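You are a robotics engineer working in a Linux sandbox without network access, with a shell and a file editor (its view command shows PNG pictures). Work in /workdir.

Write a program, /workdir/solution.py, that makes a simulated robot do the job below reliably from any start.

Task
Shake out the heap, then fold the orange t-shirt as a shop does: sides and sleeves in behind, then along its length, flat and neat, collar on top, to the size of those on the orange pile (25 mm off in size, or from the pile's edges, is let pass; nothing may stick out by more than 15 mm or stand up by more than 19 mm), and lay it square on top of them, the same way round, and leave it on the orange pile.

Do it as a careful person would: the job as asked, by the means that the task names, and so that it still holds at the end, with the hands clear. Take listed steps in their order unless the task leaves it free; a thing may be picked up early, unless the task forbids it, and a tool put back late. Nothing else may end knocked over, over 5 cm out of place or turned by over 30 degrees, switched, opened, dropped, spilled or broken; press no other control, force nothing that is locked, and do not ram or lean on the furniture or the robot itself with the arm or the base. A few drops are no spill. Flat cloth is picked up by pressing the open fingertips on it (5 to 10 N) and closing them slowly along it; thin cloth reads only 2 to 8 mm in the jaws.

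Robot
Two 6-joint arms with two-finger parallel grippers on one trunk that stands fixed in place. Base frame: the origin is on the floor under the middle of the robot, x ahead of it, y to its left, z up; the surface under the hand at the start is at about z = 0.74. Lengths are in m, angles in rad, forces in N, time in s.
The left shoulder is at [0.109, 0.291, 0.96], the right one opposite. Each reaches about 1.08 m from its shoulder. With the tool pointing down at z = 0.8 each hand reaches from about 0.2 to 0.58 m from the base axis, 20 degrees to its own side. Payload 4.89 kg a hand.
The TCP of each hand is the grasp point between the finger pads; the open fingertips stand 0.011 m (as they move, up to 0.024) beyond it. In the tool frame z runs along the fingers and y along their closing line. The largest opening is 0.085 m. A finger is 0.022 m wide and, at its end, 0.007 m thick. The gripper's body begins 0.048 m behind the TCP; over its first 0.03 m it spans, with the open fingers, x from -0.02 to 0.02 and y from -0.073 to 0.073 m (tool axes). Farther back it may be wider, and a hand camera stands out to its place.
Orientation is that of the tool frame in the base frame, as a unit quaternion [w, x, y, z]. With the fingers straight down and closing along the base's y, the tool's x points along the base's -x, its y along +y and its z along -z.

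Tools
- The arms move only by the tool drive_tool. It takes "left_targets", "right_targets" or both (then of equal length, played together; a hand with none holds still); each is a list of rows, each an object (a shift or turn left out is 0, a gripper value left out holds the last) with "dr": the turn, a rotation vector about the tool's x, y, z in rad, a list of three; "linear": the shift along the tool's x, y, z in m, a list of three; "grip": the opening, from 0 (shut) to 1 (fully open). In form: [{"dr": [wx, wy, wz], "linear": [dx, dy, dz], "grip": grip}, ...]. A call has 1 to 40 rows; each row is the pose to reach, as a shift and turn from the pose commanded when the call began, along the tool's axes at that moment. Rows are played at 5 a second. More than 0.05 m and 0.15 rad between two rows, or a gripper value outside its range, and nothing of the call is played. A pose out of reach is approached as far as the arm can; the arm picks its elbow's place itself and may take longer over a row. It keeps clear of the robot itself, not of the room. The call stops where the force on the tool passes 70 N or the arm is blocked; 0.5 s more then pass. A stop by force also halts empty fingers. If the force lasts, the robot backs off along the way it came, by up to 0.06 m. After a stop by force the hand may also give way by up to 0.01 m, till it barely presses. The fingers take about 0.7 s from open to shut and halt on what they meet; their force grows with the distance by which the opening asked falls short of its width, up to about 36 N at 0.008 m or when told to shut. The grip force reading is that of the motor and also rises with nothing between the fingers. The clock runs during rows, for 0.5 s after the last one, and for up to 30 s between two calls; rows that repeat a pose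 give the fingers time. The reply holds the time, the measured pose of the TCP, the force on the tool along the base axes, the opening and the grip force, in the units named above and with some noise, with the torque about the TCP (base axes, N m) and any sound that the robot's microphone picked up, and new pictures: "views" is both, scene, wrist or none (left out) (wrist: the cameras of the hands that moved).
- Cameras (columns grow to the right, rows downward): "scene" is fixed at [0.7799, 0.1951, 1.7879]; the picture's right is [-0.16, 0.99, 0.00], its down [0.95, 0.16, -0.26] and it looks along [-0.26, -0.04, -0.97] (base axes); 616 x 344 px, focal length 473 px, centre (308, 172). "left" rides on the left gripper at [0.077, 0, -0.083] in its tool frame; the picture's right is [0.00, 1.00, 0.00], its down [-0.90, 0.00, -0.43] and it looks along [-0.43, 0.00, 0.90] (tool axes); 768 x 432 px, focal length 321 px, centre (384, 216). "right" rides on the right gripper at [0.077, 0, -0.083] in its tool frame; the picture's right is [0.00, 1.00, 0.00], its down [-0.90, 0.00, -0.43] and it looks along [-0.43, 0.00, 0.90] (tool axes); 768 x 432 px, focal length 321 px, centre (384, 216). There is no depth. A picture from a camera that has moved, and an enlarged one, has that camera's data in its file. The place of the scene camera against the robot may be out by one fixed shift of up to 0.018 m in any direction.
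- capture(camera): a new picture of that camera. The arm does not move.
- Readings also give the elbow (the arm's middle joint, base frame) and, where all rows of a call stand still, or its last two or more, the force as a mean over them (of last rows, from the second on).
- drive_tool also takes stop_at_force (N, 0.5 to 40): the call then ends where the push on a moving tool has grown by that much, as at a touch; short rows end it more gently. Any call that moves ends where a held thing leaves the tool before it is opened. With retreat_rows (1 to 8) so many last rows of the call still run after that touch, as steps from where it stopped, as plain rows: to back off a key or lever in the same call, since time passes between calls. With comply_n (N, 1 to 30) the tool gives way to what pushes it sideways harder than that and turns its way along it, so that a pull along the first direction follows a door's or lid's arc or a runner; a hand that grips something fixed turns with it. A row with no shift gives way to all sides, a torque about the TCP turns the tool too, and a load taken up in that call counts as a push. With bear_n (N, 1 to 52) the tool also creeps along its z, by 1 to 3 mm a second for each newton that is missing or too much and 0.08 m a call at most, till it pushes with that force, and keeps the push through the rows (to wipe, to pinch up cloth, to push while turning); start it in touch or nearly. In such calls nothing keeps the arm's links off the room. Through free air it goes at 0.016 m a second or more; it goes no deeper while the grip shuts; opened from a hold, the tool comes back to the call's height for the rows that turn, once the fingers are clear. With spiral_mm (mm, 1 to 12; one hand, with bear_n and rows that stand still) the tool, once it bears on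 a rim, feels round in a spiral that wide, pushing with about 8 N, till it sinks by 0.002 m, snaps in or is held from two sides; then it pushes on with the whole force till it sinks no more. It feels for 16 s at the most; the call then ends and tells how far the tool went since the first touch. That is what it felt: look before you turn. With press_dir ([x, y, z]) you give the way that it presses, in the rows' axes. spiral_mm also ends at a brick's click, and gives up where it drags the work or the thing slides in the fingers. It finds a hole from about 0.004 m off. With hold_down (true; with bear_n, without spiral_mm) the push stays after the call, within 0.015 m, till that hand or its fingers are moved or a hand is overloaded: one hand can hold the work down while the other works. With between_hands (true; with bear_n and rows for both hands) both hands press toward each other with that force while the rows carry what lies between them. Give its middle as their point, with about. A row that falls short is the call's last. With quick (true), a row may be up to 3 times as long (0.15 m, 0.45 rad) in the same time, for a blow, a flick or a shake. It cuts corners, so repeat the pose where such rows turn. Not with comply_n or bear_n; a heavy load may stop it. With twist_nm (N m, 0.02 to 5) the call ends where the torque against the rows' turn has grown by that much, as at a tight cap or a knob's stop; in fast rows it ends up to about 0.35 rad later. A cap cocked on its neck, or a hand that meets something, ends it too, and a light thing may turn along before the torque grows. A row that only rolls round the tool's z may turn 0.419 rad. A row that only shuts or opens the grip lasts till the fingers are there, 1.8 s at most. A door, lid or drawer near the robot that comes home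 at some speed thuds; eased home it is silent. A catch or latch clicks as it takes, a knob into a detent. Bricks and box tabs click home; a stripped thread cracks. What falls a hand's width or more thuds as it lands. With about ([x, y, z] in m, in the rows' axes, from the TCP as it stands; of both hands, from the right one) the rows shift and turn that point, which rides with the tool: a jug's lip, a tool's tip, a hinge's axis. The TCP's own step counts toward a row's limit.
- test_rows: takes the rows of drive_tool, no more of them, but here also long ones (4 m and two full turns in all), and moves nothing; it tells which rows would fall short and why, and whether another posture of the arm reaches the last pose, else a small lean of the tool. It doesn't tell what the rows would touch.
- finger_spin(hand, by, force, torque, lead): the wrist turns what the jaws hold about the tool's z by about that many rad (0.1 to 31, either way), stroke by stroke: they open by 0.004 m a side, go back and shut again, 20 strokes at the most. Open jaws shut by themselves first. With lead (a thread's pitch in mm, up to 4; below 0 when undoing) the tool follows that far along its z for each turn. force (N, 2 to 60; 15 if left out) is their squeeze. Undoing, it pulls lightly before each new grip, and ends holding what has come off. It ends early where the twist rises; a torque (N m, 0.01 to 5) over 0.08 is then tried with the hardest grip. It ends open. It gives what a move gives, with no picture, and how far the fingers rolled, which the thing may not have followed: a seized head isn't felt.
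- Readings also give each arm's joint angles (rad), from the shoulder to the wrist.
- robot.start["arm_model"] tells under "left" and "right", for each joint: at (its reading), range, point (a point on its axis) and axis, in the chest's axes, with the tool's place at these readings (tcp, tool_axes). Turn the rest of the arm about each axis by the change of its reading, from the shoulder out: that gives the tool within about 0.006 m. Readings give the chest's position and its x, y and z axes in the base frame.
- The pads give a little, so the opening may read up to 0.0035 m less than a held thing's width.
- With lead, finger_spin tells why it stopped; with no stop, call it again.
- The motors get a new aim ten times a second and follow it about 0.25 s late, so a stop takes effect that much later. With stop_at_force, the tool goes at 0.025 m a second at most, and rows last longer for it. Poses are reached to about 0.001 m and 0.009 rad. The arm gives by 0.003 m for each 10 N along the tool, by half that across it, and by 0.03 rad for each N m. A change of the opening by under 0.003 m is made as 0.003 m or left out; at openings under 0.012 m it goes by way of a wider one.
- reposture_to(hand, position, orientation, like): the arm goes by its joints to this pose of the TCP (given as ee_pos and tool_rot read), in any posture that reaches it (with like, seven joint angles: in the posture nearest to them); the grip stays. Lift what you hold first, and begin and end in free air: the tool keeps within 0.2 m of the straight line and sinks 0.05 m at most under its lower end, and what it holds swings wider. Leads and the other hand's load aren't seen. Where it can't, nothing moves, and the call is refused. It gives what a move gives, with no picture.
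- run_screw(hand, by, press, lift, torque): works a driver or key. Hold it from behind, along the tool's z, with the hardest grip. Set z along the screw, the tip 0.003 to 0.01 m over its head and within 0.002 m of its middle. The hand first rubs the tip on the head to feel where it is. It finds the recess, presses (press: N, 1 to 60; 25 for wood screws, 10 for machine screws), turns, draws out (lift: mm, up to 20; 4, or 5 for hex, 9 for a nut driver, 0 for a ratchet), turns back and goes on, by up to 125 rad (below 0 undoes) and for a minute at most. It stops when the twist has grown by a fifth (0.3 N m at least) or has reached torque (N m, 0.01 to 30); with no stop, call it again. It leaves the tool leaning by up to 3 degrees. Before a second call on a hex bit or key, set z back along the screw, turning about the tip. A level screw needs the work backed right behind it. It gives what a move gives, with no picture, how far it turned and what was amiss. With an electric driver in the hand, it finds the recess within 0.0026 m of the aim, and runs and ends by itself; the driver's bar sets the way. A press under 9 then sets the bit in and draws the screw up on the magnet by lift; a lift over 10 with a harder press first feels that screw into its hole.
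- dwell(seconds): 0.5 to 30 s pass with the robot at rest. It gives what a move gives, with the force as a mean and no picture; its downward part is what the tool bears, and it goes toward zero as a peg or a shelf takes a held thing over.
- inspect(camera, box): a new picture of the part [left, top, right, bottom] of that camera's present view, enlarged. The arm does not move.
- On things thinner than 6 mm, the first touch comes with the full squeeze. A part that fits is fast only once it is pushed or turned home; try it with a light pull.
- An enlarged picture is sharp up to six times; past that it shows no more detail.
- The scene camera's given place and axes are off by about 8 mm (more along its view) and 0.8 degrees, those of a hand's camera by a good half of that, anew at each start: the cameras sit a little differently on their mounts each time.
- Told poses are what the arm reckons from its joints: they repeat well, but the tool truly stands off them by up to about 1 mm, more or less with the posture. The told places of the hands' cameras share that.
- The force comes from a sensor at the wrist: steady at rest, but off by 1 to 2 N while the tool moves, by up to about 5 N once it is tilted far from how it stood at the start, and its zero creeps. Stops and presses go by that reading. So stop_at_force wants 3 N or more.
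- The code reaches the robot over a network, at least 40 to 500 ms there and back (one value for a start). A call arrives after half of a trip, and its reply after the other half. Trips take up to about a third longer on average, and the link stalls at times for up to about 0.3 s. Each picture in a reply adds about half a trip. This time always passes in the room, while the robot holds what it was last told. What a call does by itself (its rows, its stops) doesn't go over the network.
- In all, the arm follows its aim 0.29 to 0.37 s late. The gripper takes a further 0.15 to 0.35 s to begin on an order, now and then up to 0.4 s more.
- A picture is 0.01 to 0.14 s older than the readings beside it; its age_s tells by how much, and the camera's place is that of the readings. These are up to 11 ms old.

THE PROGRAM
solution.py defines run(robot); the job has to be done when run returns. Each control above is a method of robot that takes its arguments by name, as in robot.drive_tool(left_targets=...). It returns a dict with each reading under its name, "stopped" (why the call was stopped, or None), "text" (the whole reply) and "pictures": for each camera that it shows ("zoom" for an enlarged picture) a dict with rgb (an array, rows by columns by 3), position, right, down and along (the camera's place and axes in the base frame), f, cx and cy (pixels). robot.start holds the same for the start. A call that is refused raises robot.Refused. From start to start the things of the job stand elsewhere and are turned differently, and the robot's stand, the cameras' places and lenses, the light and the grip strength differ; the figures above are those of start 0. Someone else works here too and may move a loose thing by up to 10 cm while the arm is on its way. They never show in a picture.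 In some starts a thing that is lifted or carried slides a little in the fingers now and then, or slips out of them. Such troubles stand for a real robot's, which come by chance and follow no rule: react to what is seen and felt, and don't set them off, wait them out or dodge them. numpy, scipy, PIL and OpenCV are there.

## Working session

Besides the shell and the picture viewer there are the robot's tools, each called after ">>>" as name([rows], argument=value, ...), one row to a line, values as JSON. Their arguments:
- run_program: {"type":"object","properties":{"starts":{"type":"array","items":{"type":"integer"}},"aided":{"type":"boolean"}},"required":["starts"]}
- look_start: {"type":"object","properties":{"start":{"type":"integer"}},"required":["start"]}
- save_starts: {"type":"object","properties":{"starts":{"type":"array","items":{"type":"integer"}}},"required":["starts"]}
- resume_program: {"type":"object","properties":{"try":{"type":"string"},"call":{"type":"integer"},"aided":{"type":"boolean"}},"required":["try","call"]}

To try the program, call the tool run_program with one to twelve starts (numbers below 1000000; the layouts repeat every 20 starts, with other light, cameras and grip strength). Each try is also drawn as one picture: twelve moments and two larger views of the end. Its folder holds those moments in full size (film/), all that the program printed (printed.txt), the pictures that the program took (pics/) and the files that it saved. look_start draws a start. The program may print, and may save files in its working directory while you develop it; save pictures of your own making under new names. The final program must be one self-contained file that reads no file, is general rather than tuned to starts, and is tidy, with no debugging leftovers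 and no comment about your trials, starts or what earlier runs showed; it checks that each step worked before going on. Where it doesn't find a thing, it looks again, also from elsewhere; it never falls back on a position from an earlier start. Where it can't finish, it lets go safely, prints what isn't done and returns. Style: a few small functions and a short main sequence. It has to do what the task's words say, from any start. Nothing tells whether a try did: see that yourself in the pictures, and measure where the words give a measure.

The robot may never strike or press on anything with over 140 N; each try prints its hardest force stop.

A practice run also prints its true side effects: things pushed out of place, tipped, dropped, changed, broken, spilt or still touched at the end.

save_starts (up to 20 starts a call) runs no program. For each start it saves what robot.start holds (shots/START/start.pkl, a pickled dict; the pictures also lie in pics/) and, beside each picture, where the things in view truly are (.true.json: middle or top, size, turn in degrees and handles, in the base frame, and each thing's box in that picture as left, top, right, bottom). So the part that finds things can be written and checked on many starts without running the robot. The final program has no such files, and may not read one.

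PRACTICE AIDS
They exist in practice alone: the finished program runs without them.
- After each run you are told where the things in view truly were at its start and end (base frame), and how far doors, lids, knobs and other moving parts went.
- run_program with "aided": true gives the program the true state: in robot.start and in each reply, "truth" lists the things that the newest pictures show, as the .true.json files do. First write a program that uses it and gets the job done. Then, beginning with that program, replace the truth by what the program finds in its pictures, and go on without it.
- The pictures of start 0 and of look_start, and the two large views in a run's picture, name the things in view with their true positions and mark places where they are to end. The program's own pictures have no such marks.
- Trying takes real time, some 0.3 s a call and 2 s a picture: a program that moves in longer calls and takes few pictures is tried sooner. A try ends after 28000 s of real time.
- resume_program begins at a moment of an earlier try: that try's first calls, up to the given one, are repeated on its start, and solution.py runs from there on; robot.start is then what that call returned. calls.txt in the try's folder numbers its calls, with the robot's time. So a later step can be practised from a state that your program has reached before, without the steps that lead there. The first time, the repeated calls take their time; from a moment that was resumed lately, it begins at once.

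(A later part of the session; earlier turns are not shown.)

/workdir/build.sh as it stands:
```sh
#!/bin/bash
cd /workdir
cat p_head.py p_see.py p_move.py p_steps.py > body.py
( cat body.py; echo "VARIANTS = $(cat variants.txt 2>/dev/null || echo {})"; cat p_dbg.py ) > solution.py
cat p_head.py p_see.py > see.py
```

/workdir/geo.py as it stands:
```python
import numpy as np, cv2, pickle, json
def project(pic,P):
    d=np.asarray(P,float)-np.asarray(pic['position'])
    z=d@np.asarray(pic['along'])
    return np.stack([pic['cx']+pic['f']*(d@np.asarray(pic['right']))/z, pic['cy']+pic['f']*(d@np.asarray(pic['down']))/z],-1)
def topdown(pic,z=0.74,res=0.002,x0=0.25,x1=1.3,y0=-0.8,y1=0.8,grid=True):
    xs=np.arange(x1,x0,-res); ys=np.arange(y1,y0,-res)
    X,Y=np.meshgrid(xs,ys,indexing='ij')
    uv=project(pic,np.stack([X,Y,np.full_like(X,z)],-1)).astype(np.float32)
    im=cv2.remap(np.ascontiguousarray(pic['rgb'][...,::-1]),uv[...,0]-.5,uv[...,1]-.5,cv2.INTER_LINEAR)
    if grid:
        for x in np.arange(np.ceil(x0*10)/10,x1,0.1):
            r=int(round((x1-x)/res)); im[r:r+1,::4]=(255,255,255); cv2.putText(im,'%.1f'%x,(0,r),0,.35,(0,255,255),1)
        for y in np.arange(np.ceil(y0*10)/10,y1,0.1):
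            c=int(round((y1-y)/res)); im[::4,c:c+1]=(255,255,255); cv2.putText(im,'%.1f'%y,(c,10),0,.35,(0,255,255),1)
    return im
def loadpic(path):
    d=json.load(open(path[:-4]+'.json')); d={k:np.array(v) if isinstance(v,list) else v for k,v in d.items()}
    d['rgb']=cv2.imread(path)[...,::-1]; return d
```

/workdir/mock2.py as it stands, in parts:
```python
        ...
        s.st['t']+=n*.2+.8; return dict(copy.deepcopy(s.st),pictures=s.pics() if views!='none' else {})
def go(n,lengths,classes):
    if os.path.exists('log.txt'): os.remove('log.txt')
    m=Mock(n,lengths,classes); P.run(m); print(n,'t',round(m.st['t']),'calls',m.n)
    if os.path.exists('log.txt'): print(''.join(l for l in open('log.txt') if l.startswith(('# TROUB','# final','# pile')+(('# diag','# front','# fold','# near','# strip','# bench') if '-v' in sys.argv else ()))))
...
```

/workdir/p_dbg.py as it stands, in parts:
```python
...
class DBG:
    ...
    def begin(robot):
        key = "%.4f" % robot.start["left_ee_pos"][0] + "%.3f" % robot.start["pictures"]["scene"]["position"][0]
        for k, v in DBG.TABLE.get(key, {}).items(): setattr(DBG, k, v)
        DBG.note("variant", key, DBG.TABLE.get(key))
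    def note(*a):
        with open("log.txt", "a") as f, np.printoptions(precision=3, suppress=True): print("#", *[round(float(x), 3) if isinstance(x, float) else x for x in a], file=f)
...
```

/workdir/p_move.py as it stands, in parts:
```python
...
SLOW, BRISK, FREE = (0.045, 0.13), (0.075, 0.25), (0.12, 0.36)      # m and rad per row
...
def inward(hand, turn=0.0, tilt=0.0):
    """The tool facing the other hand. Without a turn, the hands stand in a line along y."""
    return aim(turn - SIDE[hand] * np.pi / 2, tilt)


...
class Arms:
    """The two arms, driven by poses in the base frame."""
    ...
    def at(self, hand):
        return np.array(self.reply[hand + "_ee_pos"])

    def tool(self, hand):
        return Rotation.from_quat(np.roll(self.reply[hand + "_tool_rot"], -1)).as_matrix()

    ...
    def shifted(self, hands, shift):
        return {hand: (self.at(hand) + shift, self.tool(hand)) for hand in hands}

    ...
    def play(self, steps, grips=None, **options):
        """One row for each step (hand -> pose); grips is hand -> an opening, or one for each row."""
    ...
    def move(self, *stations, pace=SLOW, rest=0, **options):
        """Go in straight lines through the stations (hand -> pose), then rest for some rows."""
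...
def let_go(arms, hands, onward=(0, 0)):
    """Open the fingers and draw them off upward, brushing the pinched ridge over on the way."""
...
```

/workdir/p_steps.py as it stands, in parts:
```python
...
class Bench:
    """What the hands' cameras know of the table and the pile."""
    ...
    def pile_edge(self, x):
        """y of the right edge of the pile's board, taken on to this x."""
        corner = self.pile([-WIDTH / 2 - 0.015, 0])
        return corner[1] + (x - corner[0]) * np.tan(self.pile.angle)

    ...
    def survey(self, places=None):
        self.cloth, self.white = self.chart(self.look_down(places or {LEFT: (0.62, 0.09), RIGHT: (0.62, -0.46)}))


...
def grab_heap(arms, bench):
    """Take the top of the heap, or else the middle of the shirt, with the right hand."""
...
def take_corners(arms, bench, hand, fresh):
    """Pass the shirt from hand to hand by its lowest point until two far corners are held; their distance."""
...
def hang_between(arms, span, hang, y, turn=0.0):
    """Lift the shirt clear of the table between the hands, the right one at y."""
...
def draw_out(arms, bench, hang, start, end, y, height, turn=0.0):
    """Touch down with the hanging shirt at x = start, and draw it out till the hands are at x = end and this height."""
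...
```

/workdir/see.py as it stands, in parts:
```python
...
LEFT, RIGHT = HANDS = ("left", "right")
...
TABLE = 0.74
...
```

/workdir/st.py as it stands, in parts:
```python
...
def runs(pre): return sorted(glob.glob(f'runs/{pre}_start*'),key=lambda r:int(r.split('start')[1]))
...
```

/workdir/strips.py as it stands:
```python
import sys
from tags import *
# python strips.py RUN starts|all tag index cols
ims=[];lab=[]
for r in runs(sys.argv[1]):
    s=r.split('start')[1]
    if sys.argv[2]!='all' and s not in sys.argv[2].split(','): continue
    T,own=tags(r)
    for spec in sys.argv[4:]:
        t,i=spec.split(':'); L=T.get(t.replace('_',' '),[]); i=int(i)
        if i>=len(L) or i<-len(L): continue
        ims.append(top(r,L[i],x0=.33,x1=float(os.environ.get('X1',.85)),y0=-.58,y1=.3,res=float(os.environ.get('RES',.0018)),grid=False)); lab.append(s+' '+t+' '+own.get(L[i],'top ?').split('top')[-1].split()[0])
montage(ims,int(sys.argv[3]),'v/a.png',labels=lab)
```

```bash
cd /workdir && ls runs; grep -n "own" runs/009_start11/log.txt | tail -3 | cut -c1-400; python - <<'E'
import json
T=json.load(open('/workdir/shots/11/pics/000_scene.true.json'))
for t in T['things']: print(t)
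print([k for k in T])
E
```

```text
002_start0
003_start0
003_start1
003_start11
003_start13
003_start2
003_start4
003_start7
003_start9
004_start0
004_start1
004_start10
004_start11
004_start13
004_start16
004_start2
004_start3
004_start4
004_start5
004_start7
004_start9
005_start11
005_start13
005_start15
005_start16
005_start17
005_start24
005_start27
005_start31
005_start36
005_start37
005_start4
005_start7
006_start11
006_start13
006_start15
006_start16
006_start17
006_start24
006_start27
006_start31
006_start33
006_start4
006_start44
006_start7
008_start20
008_start21
008_start22
008_start23
008_start24
008_start27
008_start31
008_start33
008_start35
008_start36
008_start37
008_start39
009_start11
009_start15
009_start16
009_start17
009_start20
009_start23
009_start27
009_start31
009_start35
009_start36
009_start37
009_start7
309:      own [[0.674, 0.48, 0.78], [0.655, 0.286, 0.798], [0.65, 0.314, 0.792], [0.702, 0.412, 0.786]] neck [0.741, 0.338, 0.784] top 0.825 corners [[0.383, 0.432, 0.799], [0.398, 0.188, 0.804], [0.73, 0.192, 0.794], [0.709, 0.497, 0.796]]
312:      own [[0.674, 0.48, 0.78], [0.655, 0.286, 0.798], [0.65, 0.314, 0.792], [0.702, 0.412, 0.786]] neck [0.741, 0.338, 0.784] top 0.825 corners [[0.383, 0.432, 0.799], [0.398, 0.188, 0.804], [0.73, 0.192, 0.794], [0.709, 0.497, 0.796]]
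315:      own [[0.674, 0.48, 0.78], [0.655, 0.286, 0.798], [0.65, 0.314, 0.792], [0.702, 0.412, 0.786]] neck [0.741, 0.338, 0.784] top 0.825 corners [[0.383, 0.432, 0.799], [0.398, 0.188, 0.804], [0.73, 0.192, 0.794], [0.709, 0.497, 0.796]]
{'name': 'orange pile', 'top': [0.558, 0.331, 0.79], 'size': [0.32, 0.4], 'yaw': -89.0}
{'name': 'orange t-shirt', 'centre': [0.616, -0.133, 0.784], 'corners': [[0.508, -0.061, 0.75], [0.553, -0.208, 0.801], [0.706, -0.203, 0.743], [0.682, 0.012, 0.747]], 'top_z': 0.884, 'own_corners': [[0.71, -0.125, 0.743], [0.606, -0.151, 0.742], [0.697, -0.007, 0.752], [0.685, -0.192, 0.741]], 'lies_open': 0.12, 'neck': [0.507, -0.101, 0.744], 'box': [334, 80, 454, 184]}
{'name': 'folded orange t-shirt', 'centre': [0.551, 0.327, 0.775], 'size': [0.286, 0.372, 0.02], 'yaw': -87.0, 'tilt': 0, 'foot_top_z': [0.766, 0.785], 'box': [135, 111, 281, 283]}
{'name': 'folded orange t-shirt', 'centre': [0.567, 0.334, 0.755], 'size': [0.286, 0.372, 0.02], 'yaw': -90.0, 'tilt': 0, 'foot_top_z': [0.742, 0.768], 'box': [141, 124, 274, 280]}
{'name': 'shirt board', 'centre': [0.558, 0.331, 0.743], 'size': [0.3, 0.37, 0.006], 'yaw': -89.0, 'tilt': 0, 'foot_top_z': [0.74, 0.746], 'box': [131, 106, 285, 289]}
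{'name': 'polishing cloth', 'centre': [0.715, 0.607, 0.759], 'corners': [[0.61, 0.571, 0.751], [0.829, 0.543, 0.744], [0.86, 0.567, 0.741], [0.621, 0.708, 0.758]], 'top_z': 0.801, 'own_corners': [[0.86, 0.567, 0.741], [0.738, 0.556, 0.741], [0.621, 0.708, 0.758], [0.714, 0.569, 0.782]], 'lies_open': 0.23, 'box': [25, 140, 51, 192]}
['time_s', 'things']
```

```bash
cd /workdir && cp solution.py keep_009.py && sed -n '1,8p' runs/009_start31/calls.txt | cut -c1-200; wc -l runs/009_start31/calls.txt; ls runs/009_start31; which gcc g++ cc clang; cat > solution.py <<'E'
import time
def run(robot):
    t0 = time.time()
    robot.dwell(seconds=3)
    print("wall", time.strftime("%H:%M:%S", time.gmtime(t0)), time.strftime("%H:%M:%S", time.gmtime()), robot.start["t"], [k for k in robot.start][:30])
E
```

```text
1 2.2 s drive_tool
2 4.6 s drive_tool
3 6.3 s drive_tool
4 11.5 s drive_tool
5 15.0 s drive_tool
6 15.3 s capture
7 19.8 s drive_tool
8 23.5 s drive_tool
133 runs/009_start31/calls.txt
calls.txt
chart01.png
chart02.png
chart03.png
chart04.png
chart05.png
chart06.png
chart07.png
film
film.png
log.txt
pics
printed.txt
solution.py
which: no gcc in (/usr/local/sbin:/usr/local/bin:/usr/sbin:/usr/bin:/sbin:/bin)
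which: no g++ in (/usr/local/sbin:/usr/local/bin:/usr/sbin:/usr/bin:/sbin:/bin)
which: no cc in (/usr/local/sbin:/usr/local/bin:/usr/sbin:/usr/bin:/sbin:/bin)
which: no clang in (/usr/local/sbin:/usr/local/bin:/usr/sbin:/usr/bin:/sbin:/bin)
```

>>> resume_program(try="009_start31", call=2, aided=true)

```text
start 31: the program ran to its end; ended at 9 s after 1 calls; force stops 0; side effects: none; picture: runs/010_start31/film.png
truly, at the start (base frame, m): orange pile top [0.558, 0.331, 0.79], turned -89.0 degrees; orange t-shirt middle [0.616, -0.132, 0.784], its own corners (two of the hem, then the upper outer ends) [[0.71, -0.124, 0.743], [0.606, -0.151, 0.742], [0.697, -0.007, 0.752], [0.685, -0.192, 0.741]], the middle of its top edge [0.507, -0.101, 0.744], 12% lying open; folded orange t-shirt middle [0.551, 0.327, 0.775], turned -87.0 degrees; folded orange t-shirt middle [0.567, 0.334, 0.755], turned -90.0 degrees; shirt board middle [0.558, 0.331, 0.743], turned -89.0 degrees
truly, at the end (base frame, m): orange pile top [0.558, 0.331, 0.79], turned -89.0 degrees; orange t-shirt middle [0.616, -0.132, 0.784], its own corners (two of the hem, then the upper outer ends) [[0.71, -0.124, 0.743], [0.606, -0.151, 0.742], [0.697, -0.007, 0.752], [0.685, -0.192, 0.741]], the middle of its top edge [0.507, -0.101, 0.744], 12% lying open
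wall 22:10:48 22:10:50 4.6 ['stopped', 'text', 't', 'left_ee_pos', 'left_tool_rot', 'left_ft_force', 'left_ft_torque', 'left_finger_gap', 'left_finger_force', 'left_joint angles', 'left_elbow', 'right_ee_pos', 'right_tool_rot', 'right_ft_force', 'right_ft_torque', 'right_finger_gap', 'right_finger_force', 'right_joint angles', 'right_elbow', "right joints allow a turn about the tool's z of", 'chest position', 'chest axes', 'truth', 'pictures', 'arm_model']
```

>>> resume_program(try="009_start11", call=2, aided=true)

```text
start 11: the program ran to its end; ended at 9 s after 1 calls; force stops 0; side effects: none; picture: runs/011_start11/film.png
truly, at the start (base frame, m): orange pile top [0.558, 0.331, 0.79], turned -89.0 degrees; orange t-shirt middle [0.616, -0.133, 0.784], its own corners (two of the hem, then the upper outer ends) [[0.71, -0.125, 0.743], [0.606, -0.151, 0.742], [0.697, -0.007, 0.752], [0.685, -0.192, 0.741]], the middle of its top edge [0.507, -0.101, 0.744], 12% lying open; folded orange t-shirt middle [0.551, 0.327, 0.775], turned -87.0 degrees; folded orange t-shirt middle [0.567, 0.334, 0.755], turned -90.0 degrees; shirt board middle [0.558, 0.331, 0.743], turned -89.0 degrees; polishing cloth middle [0.715, 0.607, 0.759], its own corners [[0.86, 0.567, 0.741], [0.738, 0.556, 0.741], [0.621, 0.708, 0.758], [0.714, 0.569, 0.782]], 23% lying open
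truly, at the end (base frame, m): orange pile top [0.558, 0.331, 0.79], turned -89.0 degrees; orange t-shirt middle [0.616, -0.133, 0.784], its own corners (two of the hem, then the upper outer ends) [[0.71, -0.125, 0.743], [0.606, -0.151, 0.742], [0.697, -0.007, 0.752], [0.685, -0.192, 0.741]], the middle of its top edge [0.507, -0.101, 0.744], 12% lying open
wall 22:11:44 22:11:48 4.7 ['stopped', 'text', 't', 'left_ee_pos', 'left_tool_rot', 'left_ft_force', 'left_ft_torque', 'left_finger_gap', 'left_finger_force', 'left_joint angles', 'left_elbow', 'right_ee_pos', 'right_tool_rot', 'right_ft_force', 'right_ft_torque', 'right_finger_gap', 'right_finger_force', 'right_joint angles', 'right_elbow', "right joints allow a turn about the tool's z of", 'chest position', 'chest axes', 'truth', 'pictures', 'arm_model']
```

```bash
cd /workdir && ./build.sh && awk '/^\[/{t=$1" "$2} /^#/{ if ($2!="chart" && $2!="keys" && $2!="side" && $3!="views") print t, substr($0,1,60)}' runs/009_start11/log.txt; echo; tail -12 runs/009_start7/log.txt | cut -c1-260
```

```text
 # variant 0.47690.204 {'style': 0, 'span': 0.13, 'pull': 2, 
[6 t=2.2] # looked
[6 t=2.2] # pile [0.556 0.329] -88.658 0.798
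[6 t=2.2] # bench 0.348 -0.534
[6 t=2.2] # heap [ 0.616 -0.097] [ 0.616 -0.129]
[359 t=13.6] # grabbed
[464 t=17.2] # hang right length 0.415
[585 t=22.9] # tip [ 0.471 -0.139] [ 0.477 -0.16 ]
[905 t=38.3] # pinched
[1024 t=42.6] # hang right length 0.745
[1116 t=47.1] # tip [ 0.522 -0.084] [ 0.53  -0.107]
[1300 t=57.0] # pinched
[1386 t=60.7] # hanging
[1604 t=72.5] # laid
[1720 t=78.2] # looked
[1720 t=78.2] # diag 0.963 134.618 1 True [0.384 0.234]
[1844 t=87.6] # pinched
[1899 t=91.1] # hanging
[2031 t=103.4] # taut 0.602 [0.0, 0.6, 0.6, 0.5, 0.8, 1.4, 2.3]
[2127 t=109.8] # laid
[2160 t=115.7] # looked
[2160 t=115.7] # front [ 0.737 -0.487] 86.323
[2160 t=115.7] # fold line -0.14 -0.102 [-0.141  0.061] [-0.102  0.635] [ 0
[2253 t=126.4] # pinched
[2329 t=130.1] # hanging
[2684 t=151.1] # taut 0.628 [0.0, 0.3, 0.4, 0.5, 0.8, 0.5, 0.6, 0.6, 1.0, 0
[2780 t=159.0] # laid
[2816 t=166.3] # looked
[2816 t=166.3] # front [ 0.583 -0.485] 91.369
[2816 t=166.3] # fold line 0.148 0.137 [0.148 0.065] [0.137 0.635] [ 0.73  
[2898 t=176.3] # pinched
[3041 t=188.5] # taut 0.6 [0.0, 0.2, 0.6, 0.7, 1.3, 2.0, 2.2]
[3088 t=191.8] # page up
[3134 t=195.0] # page down
[3206 t=210.2] # looked
[3206 t=210.2] # front [ 0.608 -0.487] 92.991
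[3206 t=210.2] # strip [0.288 0.28  0.274] 0.003 92.47
[3330 t=219.9] # pinched
[3538 t=235.2] # taut 0.147 [0.0, 0.3, 0.5, 0.4, 0.7, 1.5, 1.8, 2.5]
[3585 t=238.3] # packet hangs
[3680 t=243.8] # over pile
[3791 t=248.1] # packet laid
[3845 t=254.4] # looked
[3845 t=254.4] # final
[3859 t=265.1] # final side
[3985 t=284.5] # looked
[3985 t=284.5] # after
[3998 t=294.9] # after side

      own [[0.579, 0.105, 1.302], [0.578, 0.129, 0.94], [0.515, -0.364, 0.789], [0.563, -0.345, 1.16]] neck [0.522, -0.484, 1.148] top 1.341 corners [[0.51, -0.512, 1.073], [0.51, -0.512, 1.073], [0.6, 0.131, 1.317], [0.578, 0.129, 0.94]]
[1804 t=83.4] l [0.588, 0.114, 1.34] F[-0.3, -2.0, -0.3] g7.6/12 r [0.53, -0.438, 1.34] F[0.7, 1.9, 0.2] g4.9/3   
      own [[0.58, 0.108, 1.302], [0.579, 0.132, 0.94], [0.516, -0.362, 0.79], [0.562, -0.343, 1.163]] neck [0.522, -0.486, 1.148] top 1.34 corners [[0.509, -0.513, 1.072], [0.509, -0.513, 1.072], [0.6, 0.134, 1.317], [0.585, 0.137, 1.328]]
[1822 t=84.9] l [0.588, 0.118, 1.34] F[-0.5, -2.8, -0.5] g7.6/12 r [0.53, -0.442, 1.339] F[0.9, 2.7, 0.0] g4.9/3   
      own [[0.58, 0.112, 1.302], [0.579, 0.135, 0.94], [0.516, -0.36, 0.79], [0.564, -0.342, 1.166]] neck [0.522, -0.487, 1.147] top 1.34 corners [[0.509, -0.513, 1.071], [0.509, -0.513, 1.071], [0.601, 0.137, 1.318], [0.585, 0.141, 1.328]]
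[1841 t=86.4] l [0.588, 0.122, 1.341] F[-0.6, -3.7, -0.3] g7.6/13 r [0.529, -0.446, 1.34] F[0.6, 3.6, 0.0] g4.9/3   
      own [[0.58, 0.116, 1.303], [0.579, 0.138, 0.94], [0.515, -0.357, 0.792], [0.565, -0.341, 1.171]] neck [0.522, -0.488, 1.147] top 1.341 corners [[0.509, -0.512, 1.071], [0.509, -0.512, 1.071], [0.601, 0.14, 1.319], [0.585, 0.145, 1.329]]
[1856 t=87.9] l [0.589, 0.126, 1.341] F[-0.8, -4.3, -0.7] g7.6/12 r [0.529, -0.449, 1.339] F[1.0, 4.5, 0.3] g4.3/3   
      own [[0.58, 0.119, 1.303], [0.579, 0.141, 0.94], [0.513, -0.352, 0.793], [0.566, -0.34, 1.173]] neck [0.524, -0.486, 1.145] top 1.341 corners [[0.513, -0.511, 1.069], [0.513, -0.511, 1.069], [0.601, 0.143, 1.319], [0.585, 0.149, 1.329]]
[1874 t=89.0] l [0.59, 0.131, 1.341] F[-0.2, 0.0, -1.3] g7.6/12 r [0.529, -0.455, 1.34] F[0.0, 0.3, 0.3] g0.0/18 stopped in row 4 (right hand): the held thing left the tool; the commanded pose is now the measured one  
      own [[0.582, 0.128, 1.301], [0.549, 0.211, 0.948], [0.576, -0.062, 0.749], [0.698, 0.163, 0.847]] neck [0.615, -0.041, 0.769] top 1.341 corners [[0.53, -0.066, 0.754], [0.594, -0.083, 0.773], [0.698, 0.163, 0.847], [0.551, 0.222, 0.953]]
# TROUBLE Trouble('stopped in row 4 (right hand): the held thing left the tool; the commanded pose is now the measured one')
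```

```bash
cd /workdir && python tags.py 009 20,23 4 'hang:*:left:.4' 'hang:*:right:.4' 'diag:*:scene:.6' 'diag:*:right:.6'
```

```text
(no output)
```

View /workdir/v/a.png

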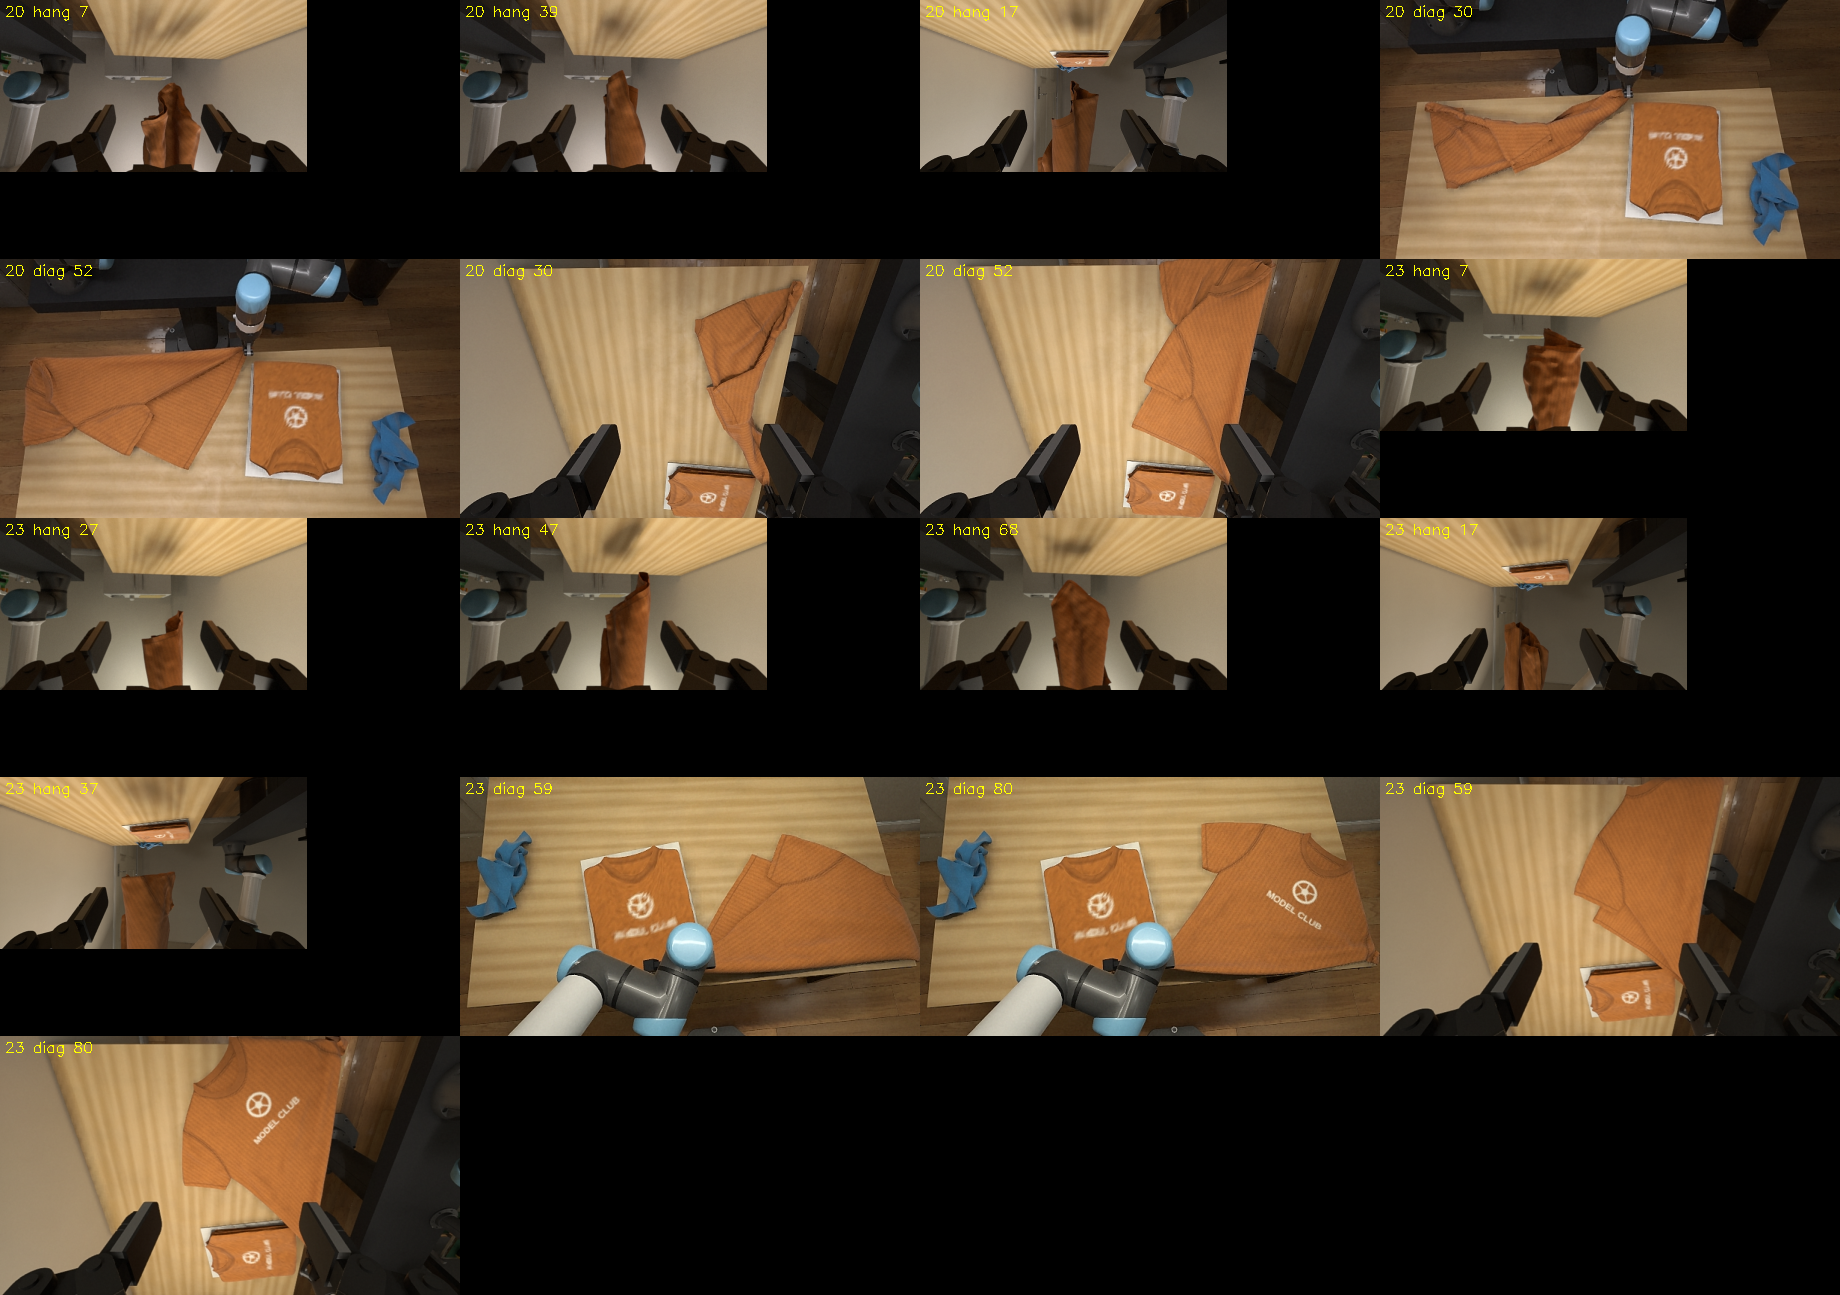

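```bash
cd /workdir && X1=1.05 RES=0.0019 python strips.py 009 11,16,35,23 4 front:0 front:1 front:2 && python - <<'E'
import cv2,numpy as np
E
```

```text
(no output)
```

View /workdir/v/a.png

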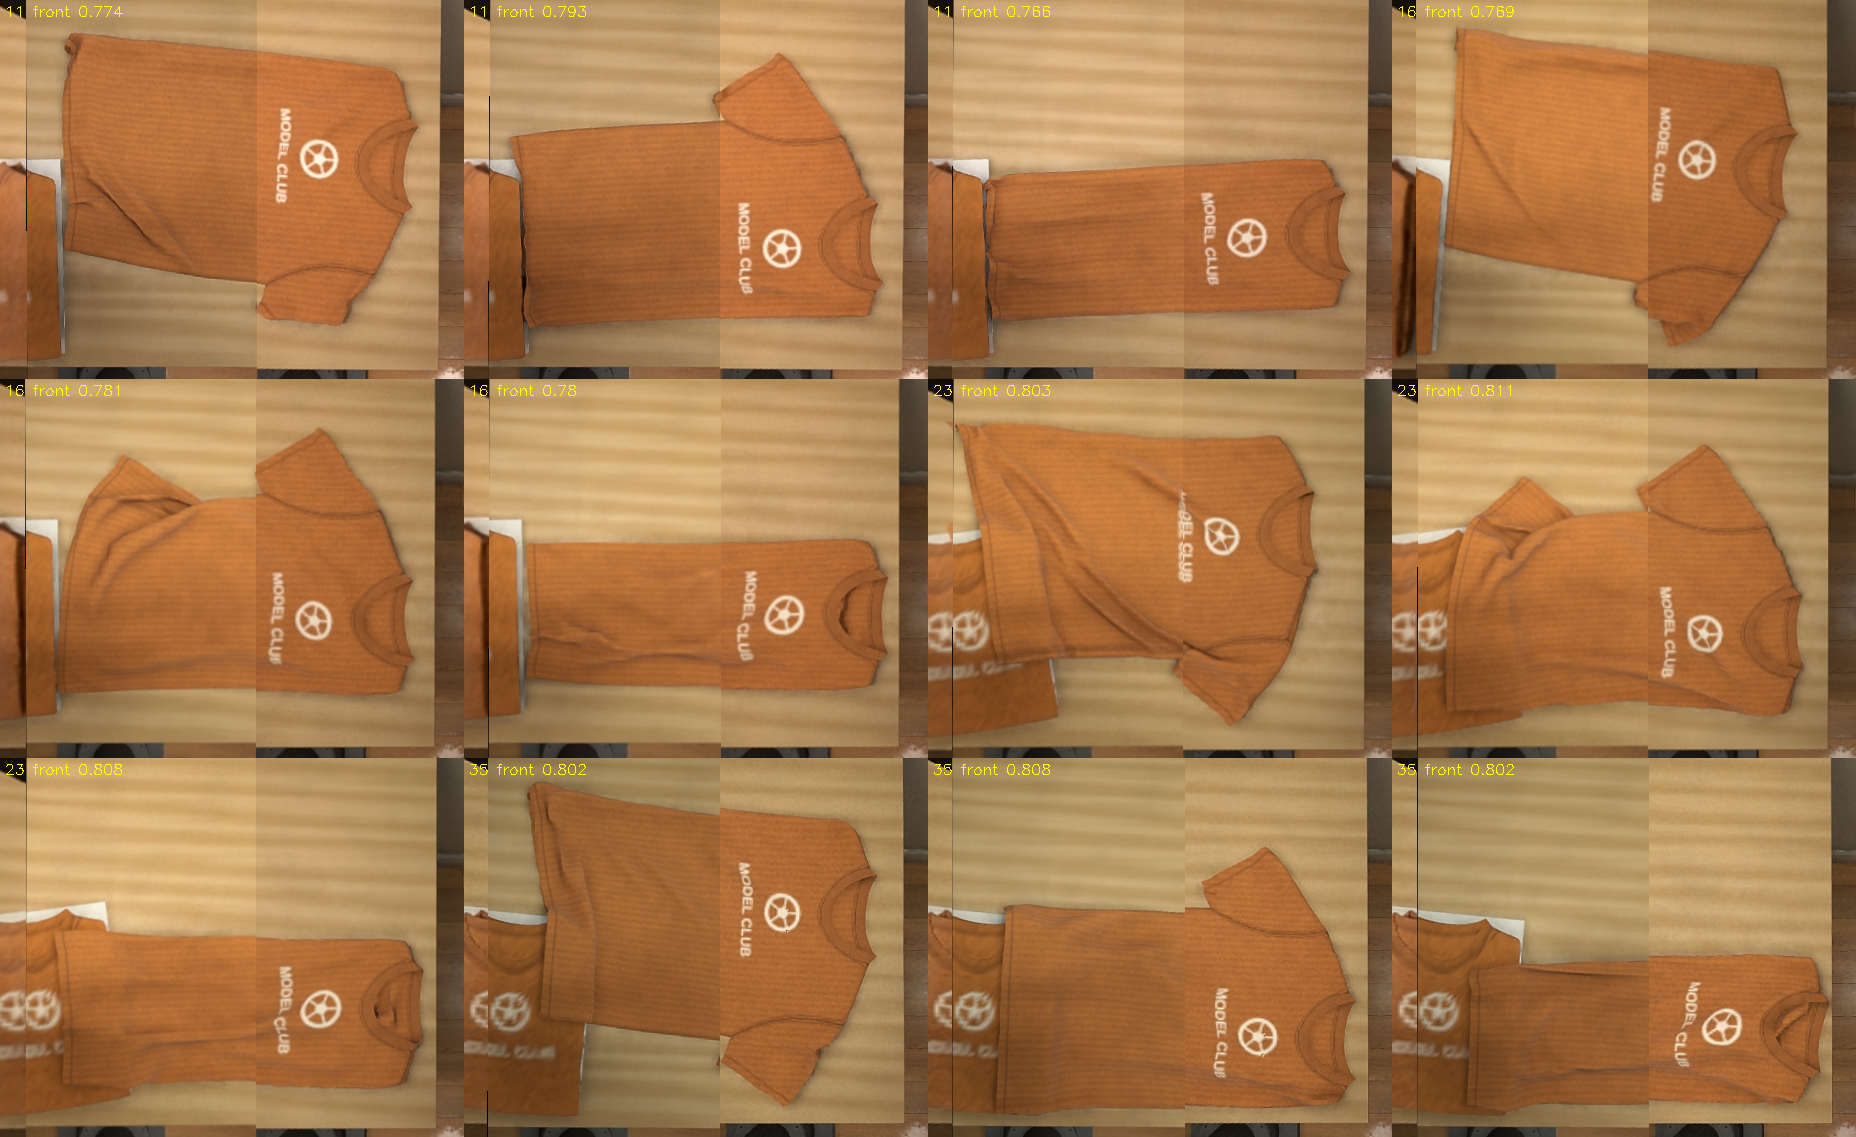

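```bash
cd /workdir && cat > gaps.py <<'E'
import sys,re
from st import runs
for r in runs(sys.argv[1]):
    L=open(r+'/log.txt').read().split('\n'); last=''; out=[]; var=L[0][L[0].find('{'):]
    on=False
    for l in L:
        if l.startswith('['): last=l
        if l.startswith('# diag'): on=True; out=[]
        if on and l.startswith(('# pinched','# taut','# laid','# page down','# packet laid')):
            out.append(l[2:5]+':'+','.join(re.findall(r' g([\d./-]+)',last)))
    print(r[-7:],var); print('   ',' '.join(out))
E
python gaps.py 009; grep -n -B6 -A3 "^# pinched" runs/009_start16/log.txt | grep -v own | sed -n '28,60p' | cut -c1-200
```

```text
_start7 {'style': 1, 'span': 0.13, 'pull': 4, 'over': 0.02, 'exp': 1, 'ajar': 0.05}
    pin:7.6/13,4.9/3
start11 {'style': 0, 'span': 0.13, 'pull': 2, 'over': 0.02, 'exp': 1}
    pin:4.1/31,3.7/21 tau:4.1/31,3.7/21 lai:4.1/32,3.7/21 pin:3.7/32,3.3/32 tau:3.7/32,3.0/32 lai:3.7/32,3.0/32 pin:4.1/28,4.8/6 tau:4.1/28,4.8/5 pag:4.1/29,4.8/6 pin:4.1/32,4.4/32 tau:4.1/32,4.4/32 pac:3.7/32,4.1/32
start15 {'style': 2, 'span': 0.15, 'pull': 2, 'over': 0.02, 'exp': 0}
    pin:4.8/26,4.4/4 tau:4.8/26,4.0/4 lai:4.8/26,4.4/4 pin:2.9/13,4.0/22 tau:2.9/14,2.9/31 lai:2.4/12,2.9/32 pin:2.9/5,4.4/32 tau:2.9/5,4.4/31 pag:2.9/5,4.4/32 pin:3.5/6,2.4/32 tau:3.5/6,2.4/31 pac:4.0/6,2.4/32
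start16 {'style': 1, 'span': 0.13, 'pull': 4, 'over': 0.008, 'exp': 0}
    pin:3.4/35,4.9/6 tau:3.4/35,4.9/4 lai:3.4/35,4.9/4 pin:1.9/35,3.0/35 tau:1.9/35,3.0/35 lai:1.9/35,3.0/35 pin:2.3/18,4.6/10 tau:2.3/18,4.6/10 pag:2.3/18,4.6/10 pin:1.9/35,3.4/35 tau:1.9/34,3.4/35 pac:1.9/35,3.4/35
start17 {'style': 2, 'span': 0.15, 'pull': 4, 'over': 0.008, 'exp': 1}
    pin:3.2/29,4.4/4 tau:3.2/30,3.2/40 lai:3.2/28,3.2/40 pin:3.6/7,2.9/40 tau:3.6/7,2.9/40 lai:3.2/6,2.9/40 pin:2.1/23,3.2/40 tau:2.1/22,3.2/40 pag:2.1/23,3.2/40 pin:2.1/32,4.0/10 tau:2.1/32,4.0/10 pac:2.1/32,4.0/11
start20 {'style': 1, 'span': 0.13, 'pull': 3, 'over': 0.014, 'exp': 0}
    pin:3.6/4,3.2/41
start23 {'style': 1, 'span': 0.13, 'pull': 3, 'over': 0.014, 'exp': 1}
    pin:3.1/39,3.9/12 tau:3.1/39,3.6/12 lai:3.1/39,3.9/12 pin:0.0/30,3.9/6 pin:0.0/0,3.9/6 pin:1.3/38,3.9/5 tau:1.3/39,3.9/6 lai:1.3/39,3.9/5 pin:2.1/40,4.4/9 tau:2.1/38,4.4/9 pag:2.1/39,4.4/10 pin:2.9/38,2.1/39 tau:2.9/39,2.1/38 pac:2.9/39,2.1/39
start27 {'style': 1, 'span': 0.13, 'pull': 2, 'over': 0.008, 'exp': 0}
    pin:4.7/28,3.6/17 tau:4.7/27,3.6/17 lai:4.7/28,3.6/16 pin:2.9/13,4.3/5 tau:2.9/12,4.3/6 lai:2.9/12,4.0/6 pin:3.2/28,3.6/28 tau:3.2/28,3.6/28 pag:3.2/28,3.6/28 pin:3.2/10,6.1/12 tau:3.2/9,6.1/12 pac:3.2/9,4.3/28
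start31 {'style': 2, 'span': 0.13, 'pull': 4, 'over': 0.02, 'exp': 1}
    pin:7.6/7,4.8/5 tau:7.6/7,4.8/4 lai:7.6/8,4.8/4 pin:3.2/34,4.4/6 tau:3.2/35,4.0/6 lai:2.8/35,4.0/6 pin:3.2/35,3.6/35 tau:3.2/35,3.6/34 pag:3.2/34,3.6/35 pin:4.0/35,7.2/15 tau:4.0/35,7.2/16 pac:3.6/34,6.4/12
start35 {'style': 0, 'span': 0.15, 'pull': 4, 'over': 0.008, 'exp': 0, 'ajar': 0.05}
    pin:4.8/27,5.3/4 tau:4.8/27,4.8/3 lai:4.8/28,4.8/3 pin:2.9/13,4.0/7 tau:2.9/13,4.0/7 lai:2.4/12,4.0/6 pin:2.4/8,3.5/28 tau:2.4/8,3.5/28 pag:2.4/8,3.5/27 pin:2.9/28,3.5/28 tau:2.9/28,3.5/28 pac:2.4/28,3.3/28
start36 {'style': 1, 'span': 0.15, 'pull': 2, 'over': 0.02, 'exp': 1}
    pin:5.3/22,3.5/22 tau:5.3/22,3.5/21 lai:5.3/22,3.5/22 pin:4.7/4,4.0/5 tau:4.7/5,4.0/6 lai:4.5/3,4.5/6 pin:2.7/5,5.3/2 tau:2.7/4,5.3/3 pag:2.7/5,5.3/3 pin:2.7/4,4.7/15 tau:2.7/4,4.7/15 pac:3.2/4,4.7/14
start37 {'style': 2, 'span': 0.13, 'pull': 2, 'over': 0.008, 'exp': 0, 'ajar': 0.05}
    pin:4.3/30,3.6/30 tau:4.3/29,3.6/30 lai:4.7/30,3.6/30 pin:2.9/30,3.6/10 tau:2.9/30,3.6/11 lai:2.5/30,3.6/11 pin:4.0/7,4.7/4 tau:4.0/7,4.7/4 pag:4.3/7,5.0/6 pin:3.6/30,7.2/18 tau:3.6/30,7.2/18 pac:3.2/29,7.2/17
173-[2599 t=161.4] l [0.733, 0.133, 0.774] F[-0.6, 0.1, 0.4] g42.9/0 r [0.733, -0.418, 0.774] F[-0.5, -0.4, 0.5] g43.3/0   
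175-[2634 t=164.6] l [0.714, 0.133, 0.766] F[1.7, -1.0, 5.8] g2.3/18 r [0.714, -0.418, 0.767] F[1.7, -0.1, 6.1] g4.6/11   
177-[2665 t=166.9] l [0.713, 0.134, 0.778] F[-0.1, 0.2, -0.1] g2.3/18 r [0.713, -0.418, 0.778] F[-0.6, -0.1, 0.1] g4.6/10  PIC 
179:# pinched
180-[2688 t=168.7] l [0.713, 0.134, 0.778] F[-0.1, -0.2, 0.0] g2.3/18 r [0.713, -0.418, 0.778] F[-0.4, -0.3, 0.3] g4.6/10   
182-# keys ['left_ft_force', 'left_mean force', 'left_finger_force', 'right_ft_force', 'right_mean force', 'right_finger_force']
--
236-[3034 t=208.3] l [0.668, -0.114, 0.775] F[-0.5, 0.0, 0.5] g43.3/0 r [0.538, -0.112, 0.774] F[-0.2, -1.1, 1.1] g42.9/0   
238-[3085 t=211.6] l [0.668, -0.12, 0.768] F[1.0, 1.1, 7.6] g2.3/34 r [0.542, -0.107, 0.77] F[-1.1, -1.9, 6.6] g4.2/35   
240-[3117 t=213.8] l [0.668, -0.12, 0.779] F[-0.1, 0.4, 0.4] g1.9/35 r [0.541, -0.106, 0.781] F[-0.3, -1.1, -0.2] g3.4/35  PIC 
242:# pinched
243-[3131 t=215.0] l [0.668, -0.12, 0.798] F[-0.3, 0.2, 0.1] g1.9/34 r [0.541, -0.106, 0.8] F[0.0, -1.2, -0.2] g3.4/35   
245-[3148 t=216.7] l [0.668, -0.12, 0.799] F[-0.2, 0.1, 0.1] g1.9/34 r [0.541, -0.106, 0.8] F[-0.2, -1.2, -0.2] g3.4/35   
```

```bash
cd /workdir && ./build.sh && cat > e_pinch.py <<'E'

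def run(robot):
    import random
    arms = Arms(robot); DBG.begin(robot)
    rnd = random.Random(int(robot.start["left_ee_pos"][0] * 1e4))
    try:
        bench = Bench(arms)
        grab_heap(arms, bench)
        span = take_corners(arms, bench, RIGHT, True)
        y = min(bench.pile_edge(0.6), 0.15) + 0.03 - span
        hang_between(arms, span, 0.48, y)
        draw_out(arms, bench, 0.48, 0.93, 0.42, y, 0.05)
        let_go(arms, HANDS)
        bench.survey()
        y0 = y + span
        spots = [(0.54, 0), (0.51, 0.035), (0.57, -0.035), (0.50, -0.035), (0.57, 0.03), (0.53, 0.015), (0.55, -0.018)] * 2
        for k, (x, dy) in enumerate(spots):
            if arms.reply["t"] > 185: break
            force = rnd.choice([7, 7, 13, 22, 35]); opening = rnd.choice([0.35, 0.55, 0.9]); wait = rnd.choice([3, 8, 8, 8])
            n = rnd.choice([3, 7, 7, 12]); one = rnd.choice([0, 1, -1]); tilts = [rnd.choice([0, 0.3, 0.6]) for _ in HANDS]
            tools = {h: inward(h, 0, t) for h, t in zip(HANDS, tilts)}
            xy = {LEFT: [x, y0 - 0.27 + dy], RIGHT: [x, y0 - 0.45 + dy]}
            tip = 0.024 - 0.013 * opening ** 2
            hover = {h: (np.r_[xy[h], TABLE + 0.004] - tools[h][:, 2] * (tip + 0.009) + [0, 0, 0.011 * np.sin(t)], tools[h]) for h, t in zip(HANDS, tilts)}
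            up = {h: (p + [0, 0, 0.025], t) for h, (p, t) in hover.items()}
            if k == 0: arms.move({h: (p + [0, 0, 0.08], t) for h, (p, t) in hover.items()}, pace=FREE, grips=dict.fromkeys(HANDS, opening), rest=1)
            arms.move(arms.shifted(HANDS, [0, 0, 0.03]) if k else up, up, up, hover, grips=dict.fromkeys(HANDS, opening))
            shut = np.r_[np.zeros(wait), np.linspace(0, 1, n + 1)[1:], 1, 1, 1]
            late = np.r_[0, shut[:-1]]
            def rows(shares):
                return [{h: (arms.at(h) + s * one * 0.04 * opening * arms.tool(h)[:, 1] * np.sign(arms.tool(h)[0, 1]), arms.tool(h)) for h in HANDS} for s in shares]
            read = lambda: [(round(1000 * arms.reply[h + "_finger_gap"], 1), round(arms.reply[h + "_finger_force"]), round(arms.reply[h + "_ft_force"][2], 1), arms.reply[h + "_ee_pos"][2]) for h in HANDS]
            steps = rows(shut)
            for step, s in zip(steps, late):
                for h in HANDS: step[h] = (step[h][0] - step[h][1][:, 2] * 0.013 * opening ** 2 * (1 - (1 - s) ** 2) * 0.6, step[h][1])
            try:
                arms.play(steps, dict.fromkeys(HANDS, opening * (1 - shut)), bear_n=force, views="wrist")
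                first = read(); again = None
                weak = [h for h in HANDS if arms.reply[h + "_finger_force"] < 12]
                if weak:
                    arms.play([arms.shifted(HANDS, 0)] * 7, dict.fromkeys(weak, [0.15] * 3 + [0] * 4), bear_n=min(force, 7)); again = read()
                DBG.note("EXP", repr(dict(k=k, force=force, opening=opening, wait=wait, n=n, one=one, tilts=tilts, first=first, again=again)))
                back = np.r_[np.linspace(0, 1, 5), 1, 1]
                arms.play(rows(-back), dict.fromkeys(HANDS, opening * back), bear_n=force)
            except Trouble as t:
                DBG.note("TROUBLE", repr(t), force, opening, n)
                arms.move(arms.shifted(HANDS, [0, 0, 0.01]), rest=3, grips=dict.fromkeys(HANDS, 0.5))
        arms.move(arms.shifted(HANDS, [0, 0, 0.1])); bench.survey()
    except Exception:
        DBG.note(traceback.format_exc()); print(traceback.format_exc()[-200:])
E
echo "{}" > variants.txt; ./build.sh; cat e_pinch.py >> solution.py; sed -i 's/def go(n,lengths,classes):/def go(n,lengths,classes):/' mock2.py; python - <<'E'
import mock2,os
mock2.go(27,[.42,.74],[(1,1)])
print(''.join(l for l in open('log.txt') if l.startswith(('# EXP','# Trace','  File','# TROU')))[-1500:]); print(open('log.txt').read()[-600:])
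E
rm -f chart*.png
```

```text
27 t 200 calls 77
# pile [0.577 0.345] -84.175 0.786

: [(3.0, 0, 0.0, 0.7772), (3.0, 0, 0.0, 0.7761)]}
# EXP {'k': 6, 'force': 13, 'opening': 0.35, 'wait': 8, 'n': 3, 'one': 0, 'tilts': [0, 0.6], 'first': [(3.0, 0, 0.0, 0.7763), (3.0, 0, 0.0, 0.7768)], 'again': [(3.0, 0, 0.0, 0.7763), (3.0, 0, 0.0, 0.7768)]}
# EXP {'k': 7, 'force': 7, 'opening': 0.55, 'wait': 8, 'n': 7, 'one': 1, 'tilts': [0, 0.6], 'first': [(3.0, 0, 0.0, 0.7754), (3.0, 0, 0.0, 0.7761)], 'again': [(3.0, 0, 0.0, 0.7754), (3.0, 0, 0.0, 0.7761)]}
# EXP {'k': 8, 'force': 35, 'opening': 0.35, 'wait': 8, 'n': 7, 'one': -1, 'tilts': [0.6, 0.3], 'first': [(3.0, 0, 0.0, 0.7769), (3.0, 0, 0.0, 0.7782)], 'again': [(3.0, 0, 0.0, 0.7769), (3.0, 0, 0.0, 0.7782)]}
# EXP {'k': 9, 'force': 35, 'opening': 0.55, 'wait': 3, 'n': 7, 'one': 0, 'tilts': [0, 0.6], 'first': [(3.0, 0, 0.0, 0.7752), (3.0, 0, 0.0, 0.776)], 'again': [(3.0, 0, 0.0, 0.7752), (3.0, 0, 0.0, 0.776)]}
# EXP {'k': 10, 'force': 22, 'opening': 0.9, 'wait': 3, 'n': 3, 'one': -1, 'tilts': [0.6, 0], 'first': [(3.0, 0, 0.0, 0.774), (3.0, 0, 0.0, 0.7727)], 'again': [(3.0, 0, 0.0, 0.774), (3.0, 0, 0.0, 0.7727)]}
# EXP {'k': 11, 'force': 7, 'opening': 0.9, 'wait': 8, 'n': 7, 'one': 0, 'tilts': [0.6, 0.6], 'first': [(3.0, 0, 0.0, 0.7739), (3.0, 0, 0.0, 0.7739)], 'again': [(3.0, 0, 0.0, 0.7739), (3.0, 0, 0.0, 0.7739)]}
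# EXP {'k': 12, 'force': 7, 'opening': 0.55, 'wait': 8, 'n': 12, 'one': 1, 'tilts': [0, 0.3], 'first': [(3.0, 0, 0.0, 0.7754), (3.0, 0, 0.0, 0.7772)], 'again': [(3.0, 0, 0.0, 0.7754), (3.0, 0, 0.0, 0.7772)]}

, 0.777] F[0.0, 0.0, 0.0] g3.0/0   
# EXP {'k': 12, 'force': 7, 'opening': 0.55, 'wait': 8, 'n': 12, 'one': 1, 'tilts': [0, 0.3], 'first': [(3.0, 0, 0.0, 0.7754), (3.0, 0, 0.0, 0.7772)], 'again': [(3.0, 0, 0.0, 0.7754), (3.0, 0, 0.0, 0.7772)]}
[4 t=196.4] l [0.53, -0.075, 0.775] F[0.0, 0.0, 0.0] g46.8/0 r [0.53, -0.264, 0.777] F[0.0, 0.0, 0.0] g46.8/0   
[4 t=197.8] l [0.53, -0.075, 0.875] F[0.0, 0.0, 0.0] g46.8/0 r [0.53, -0.264, 0.877] F[0.0, 0.0, 0.0] g46.8/0   
[5 t=199.8] l [0.62, 0.09, 1.25] F[0.0, 0.0, 0.0] g85.0/0 r [0.62, -0.46, 1.25] F[0.0, 0.0, 0.0] g85.0/0  PIC 
# looked
# chart 5
```

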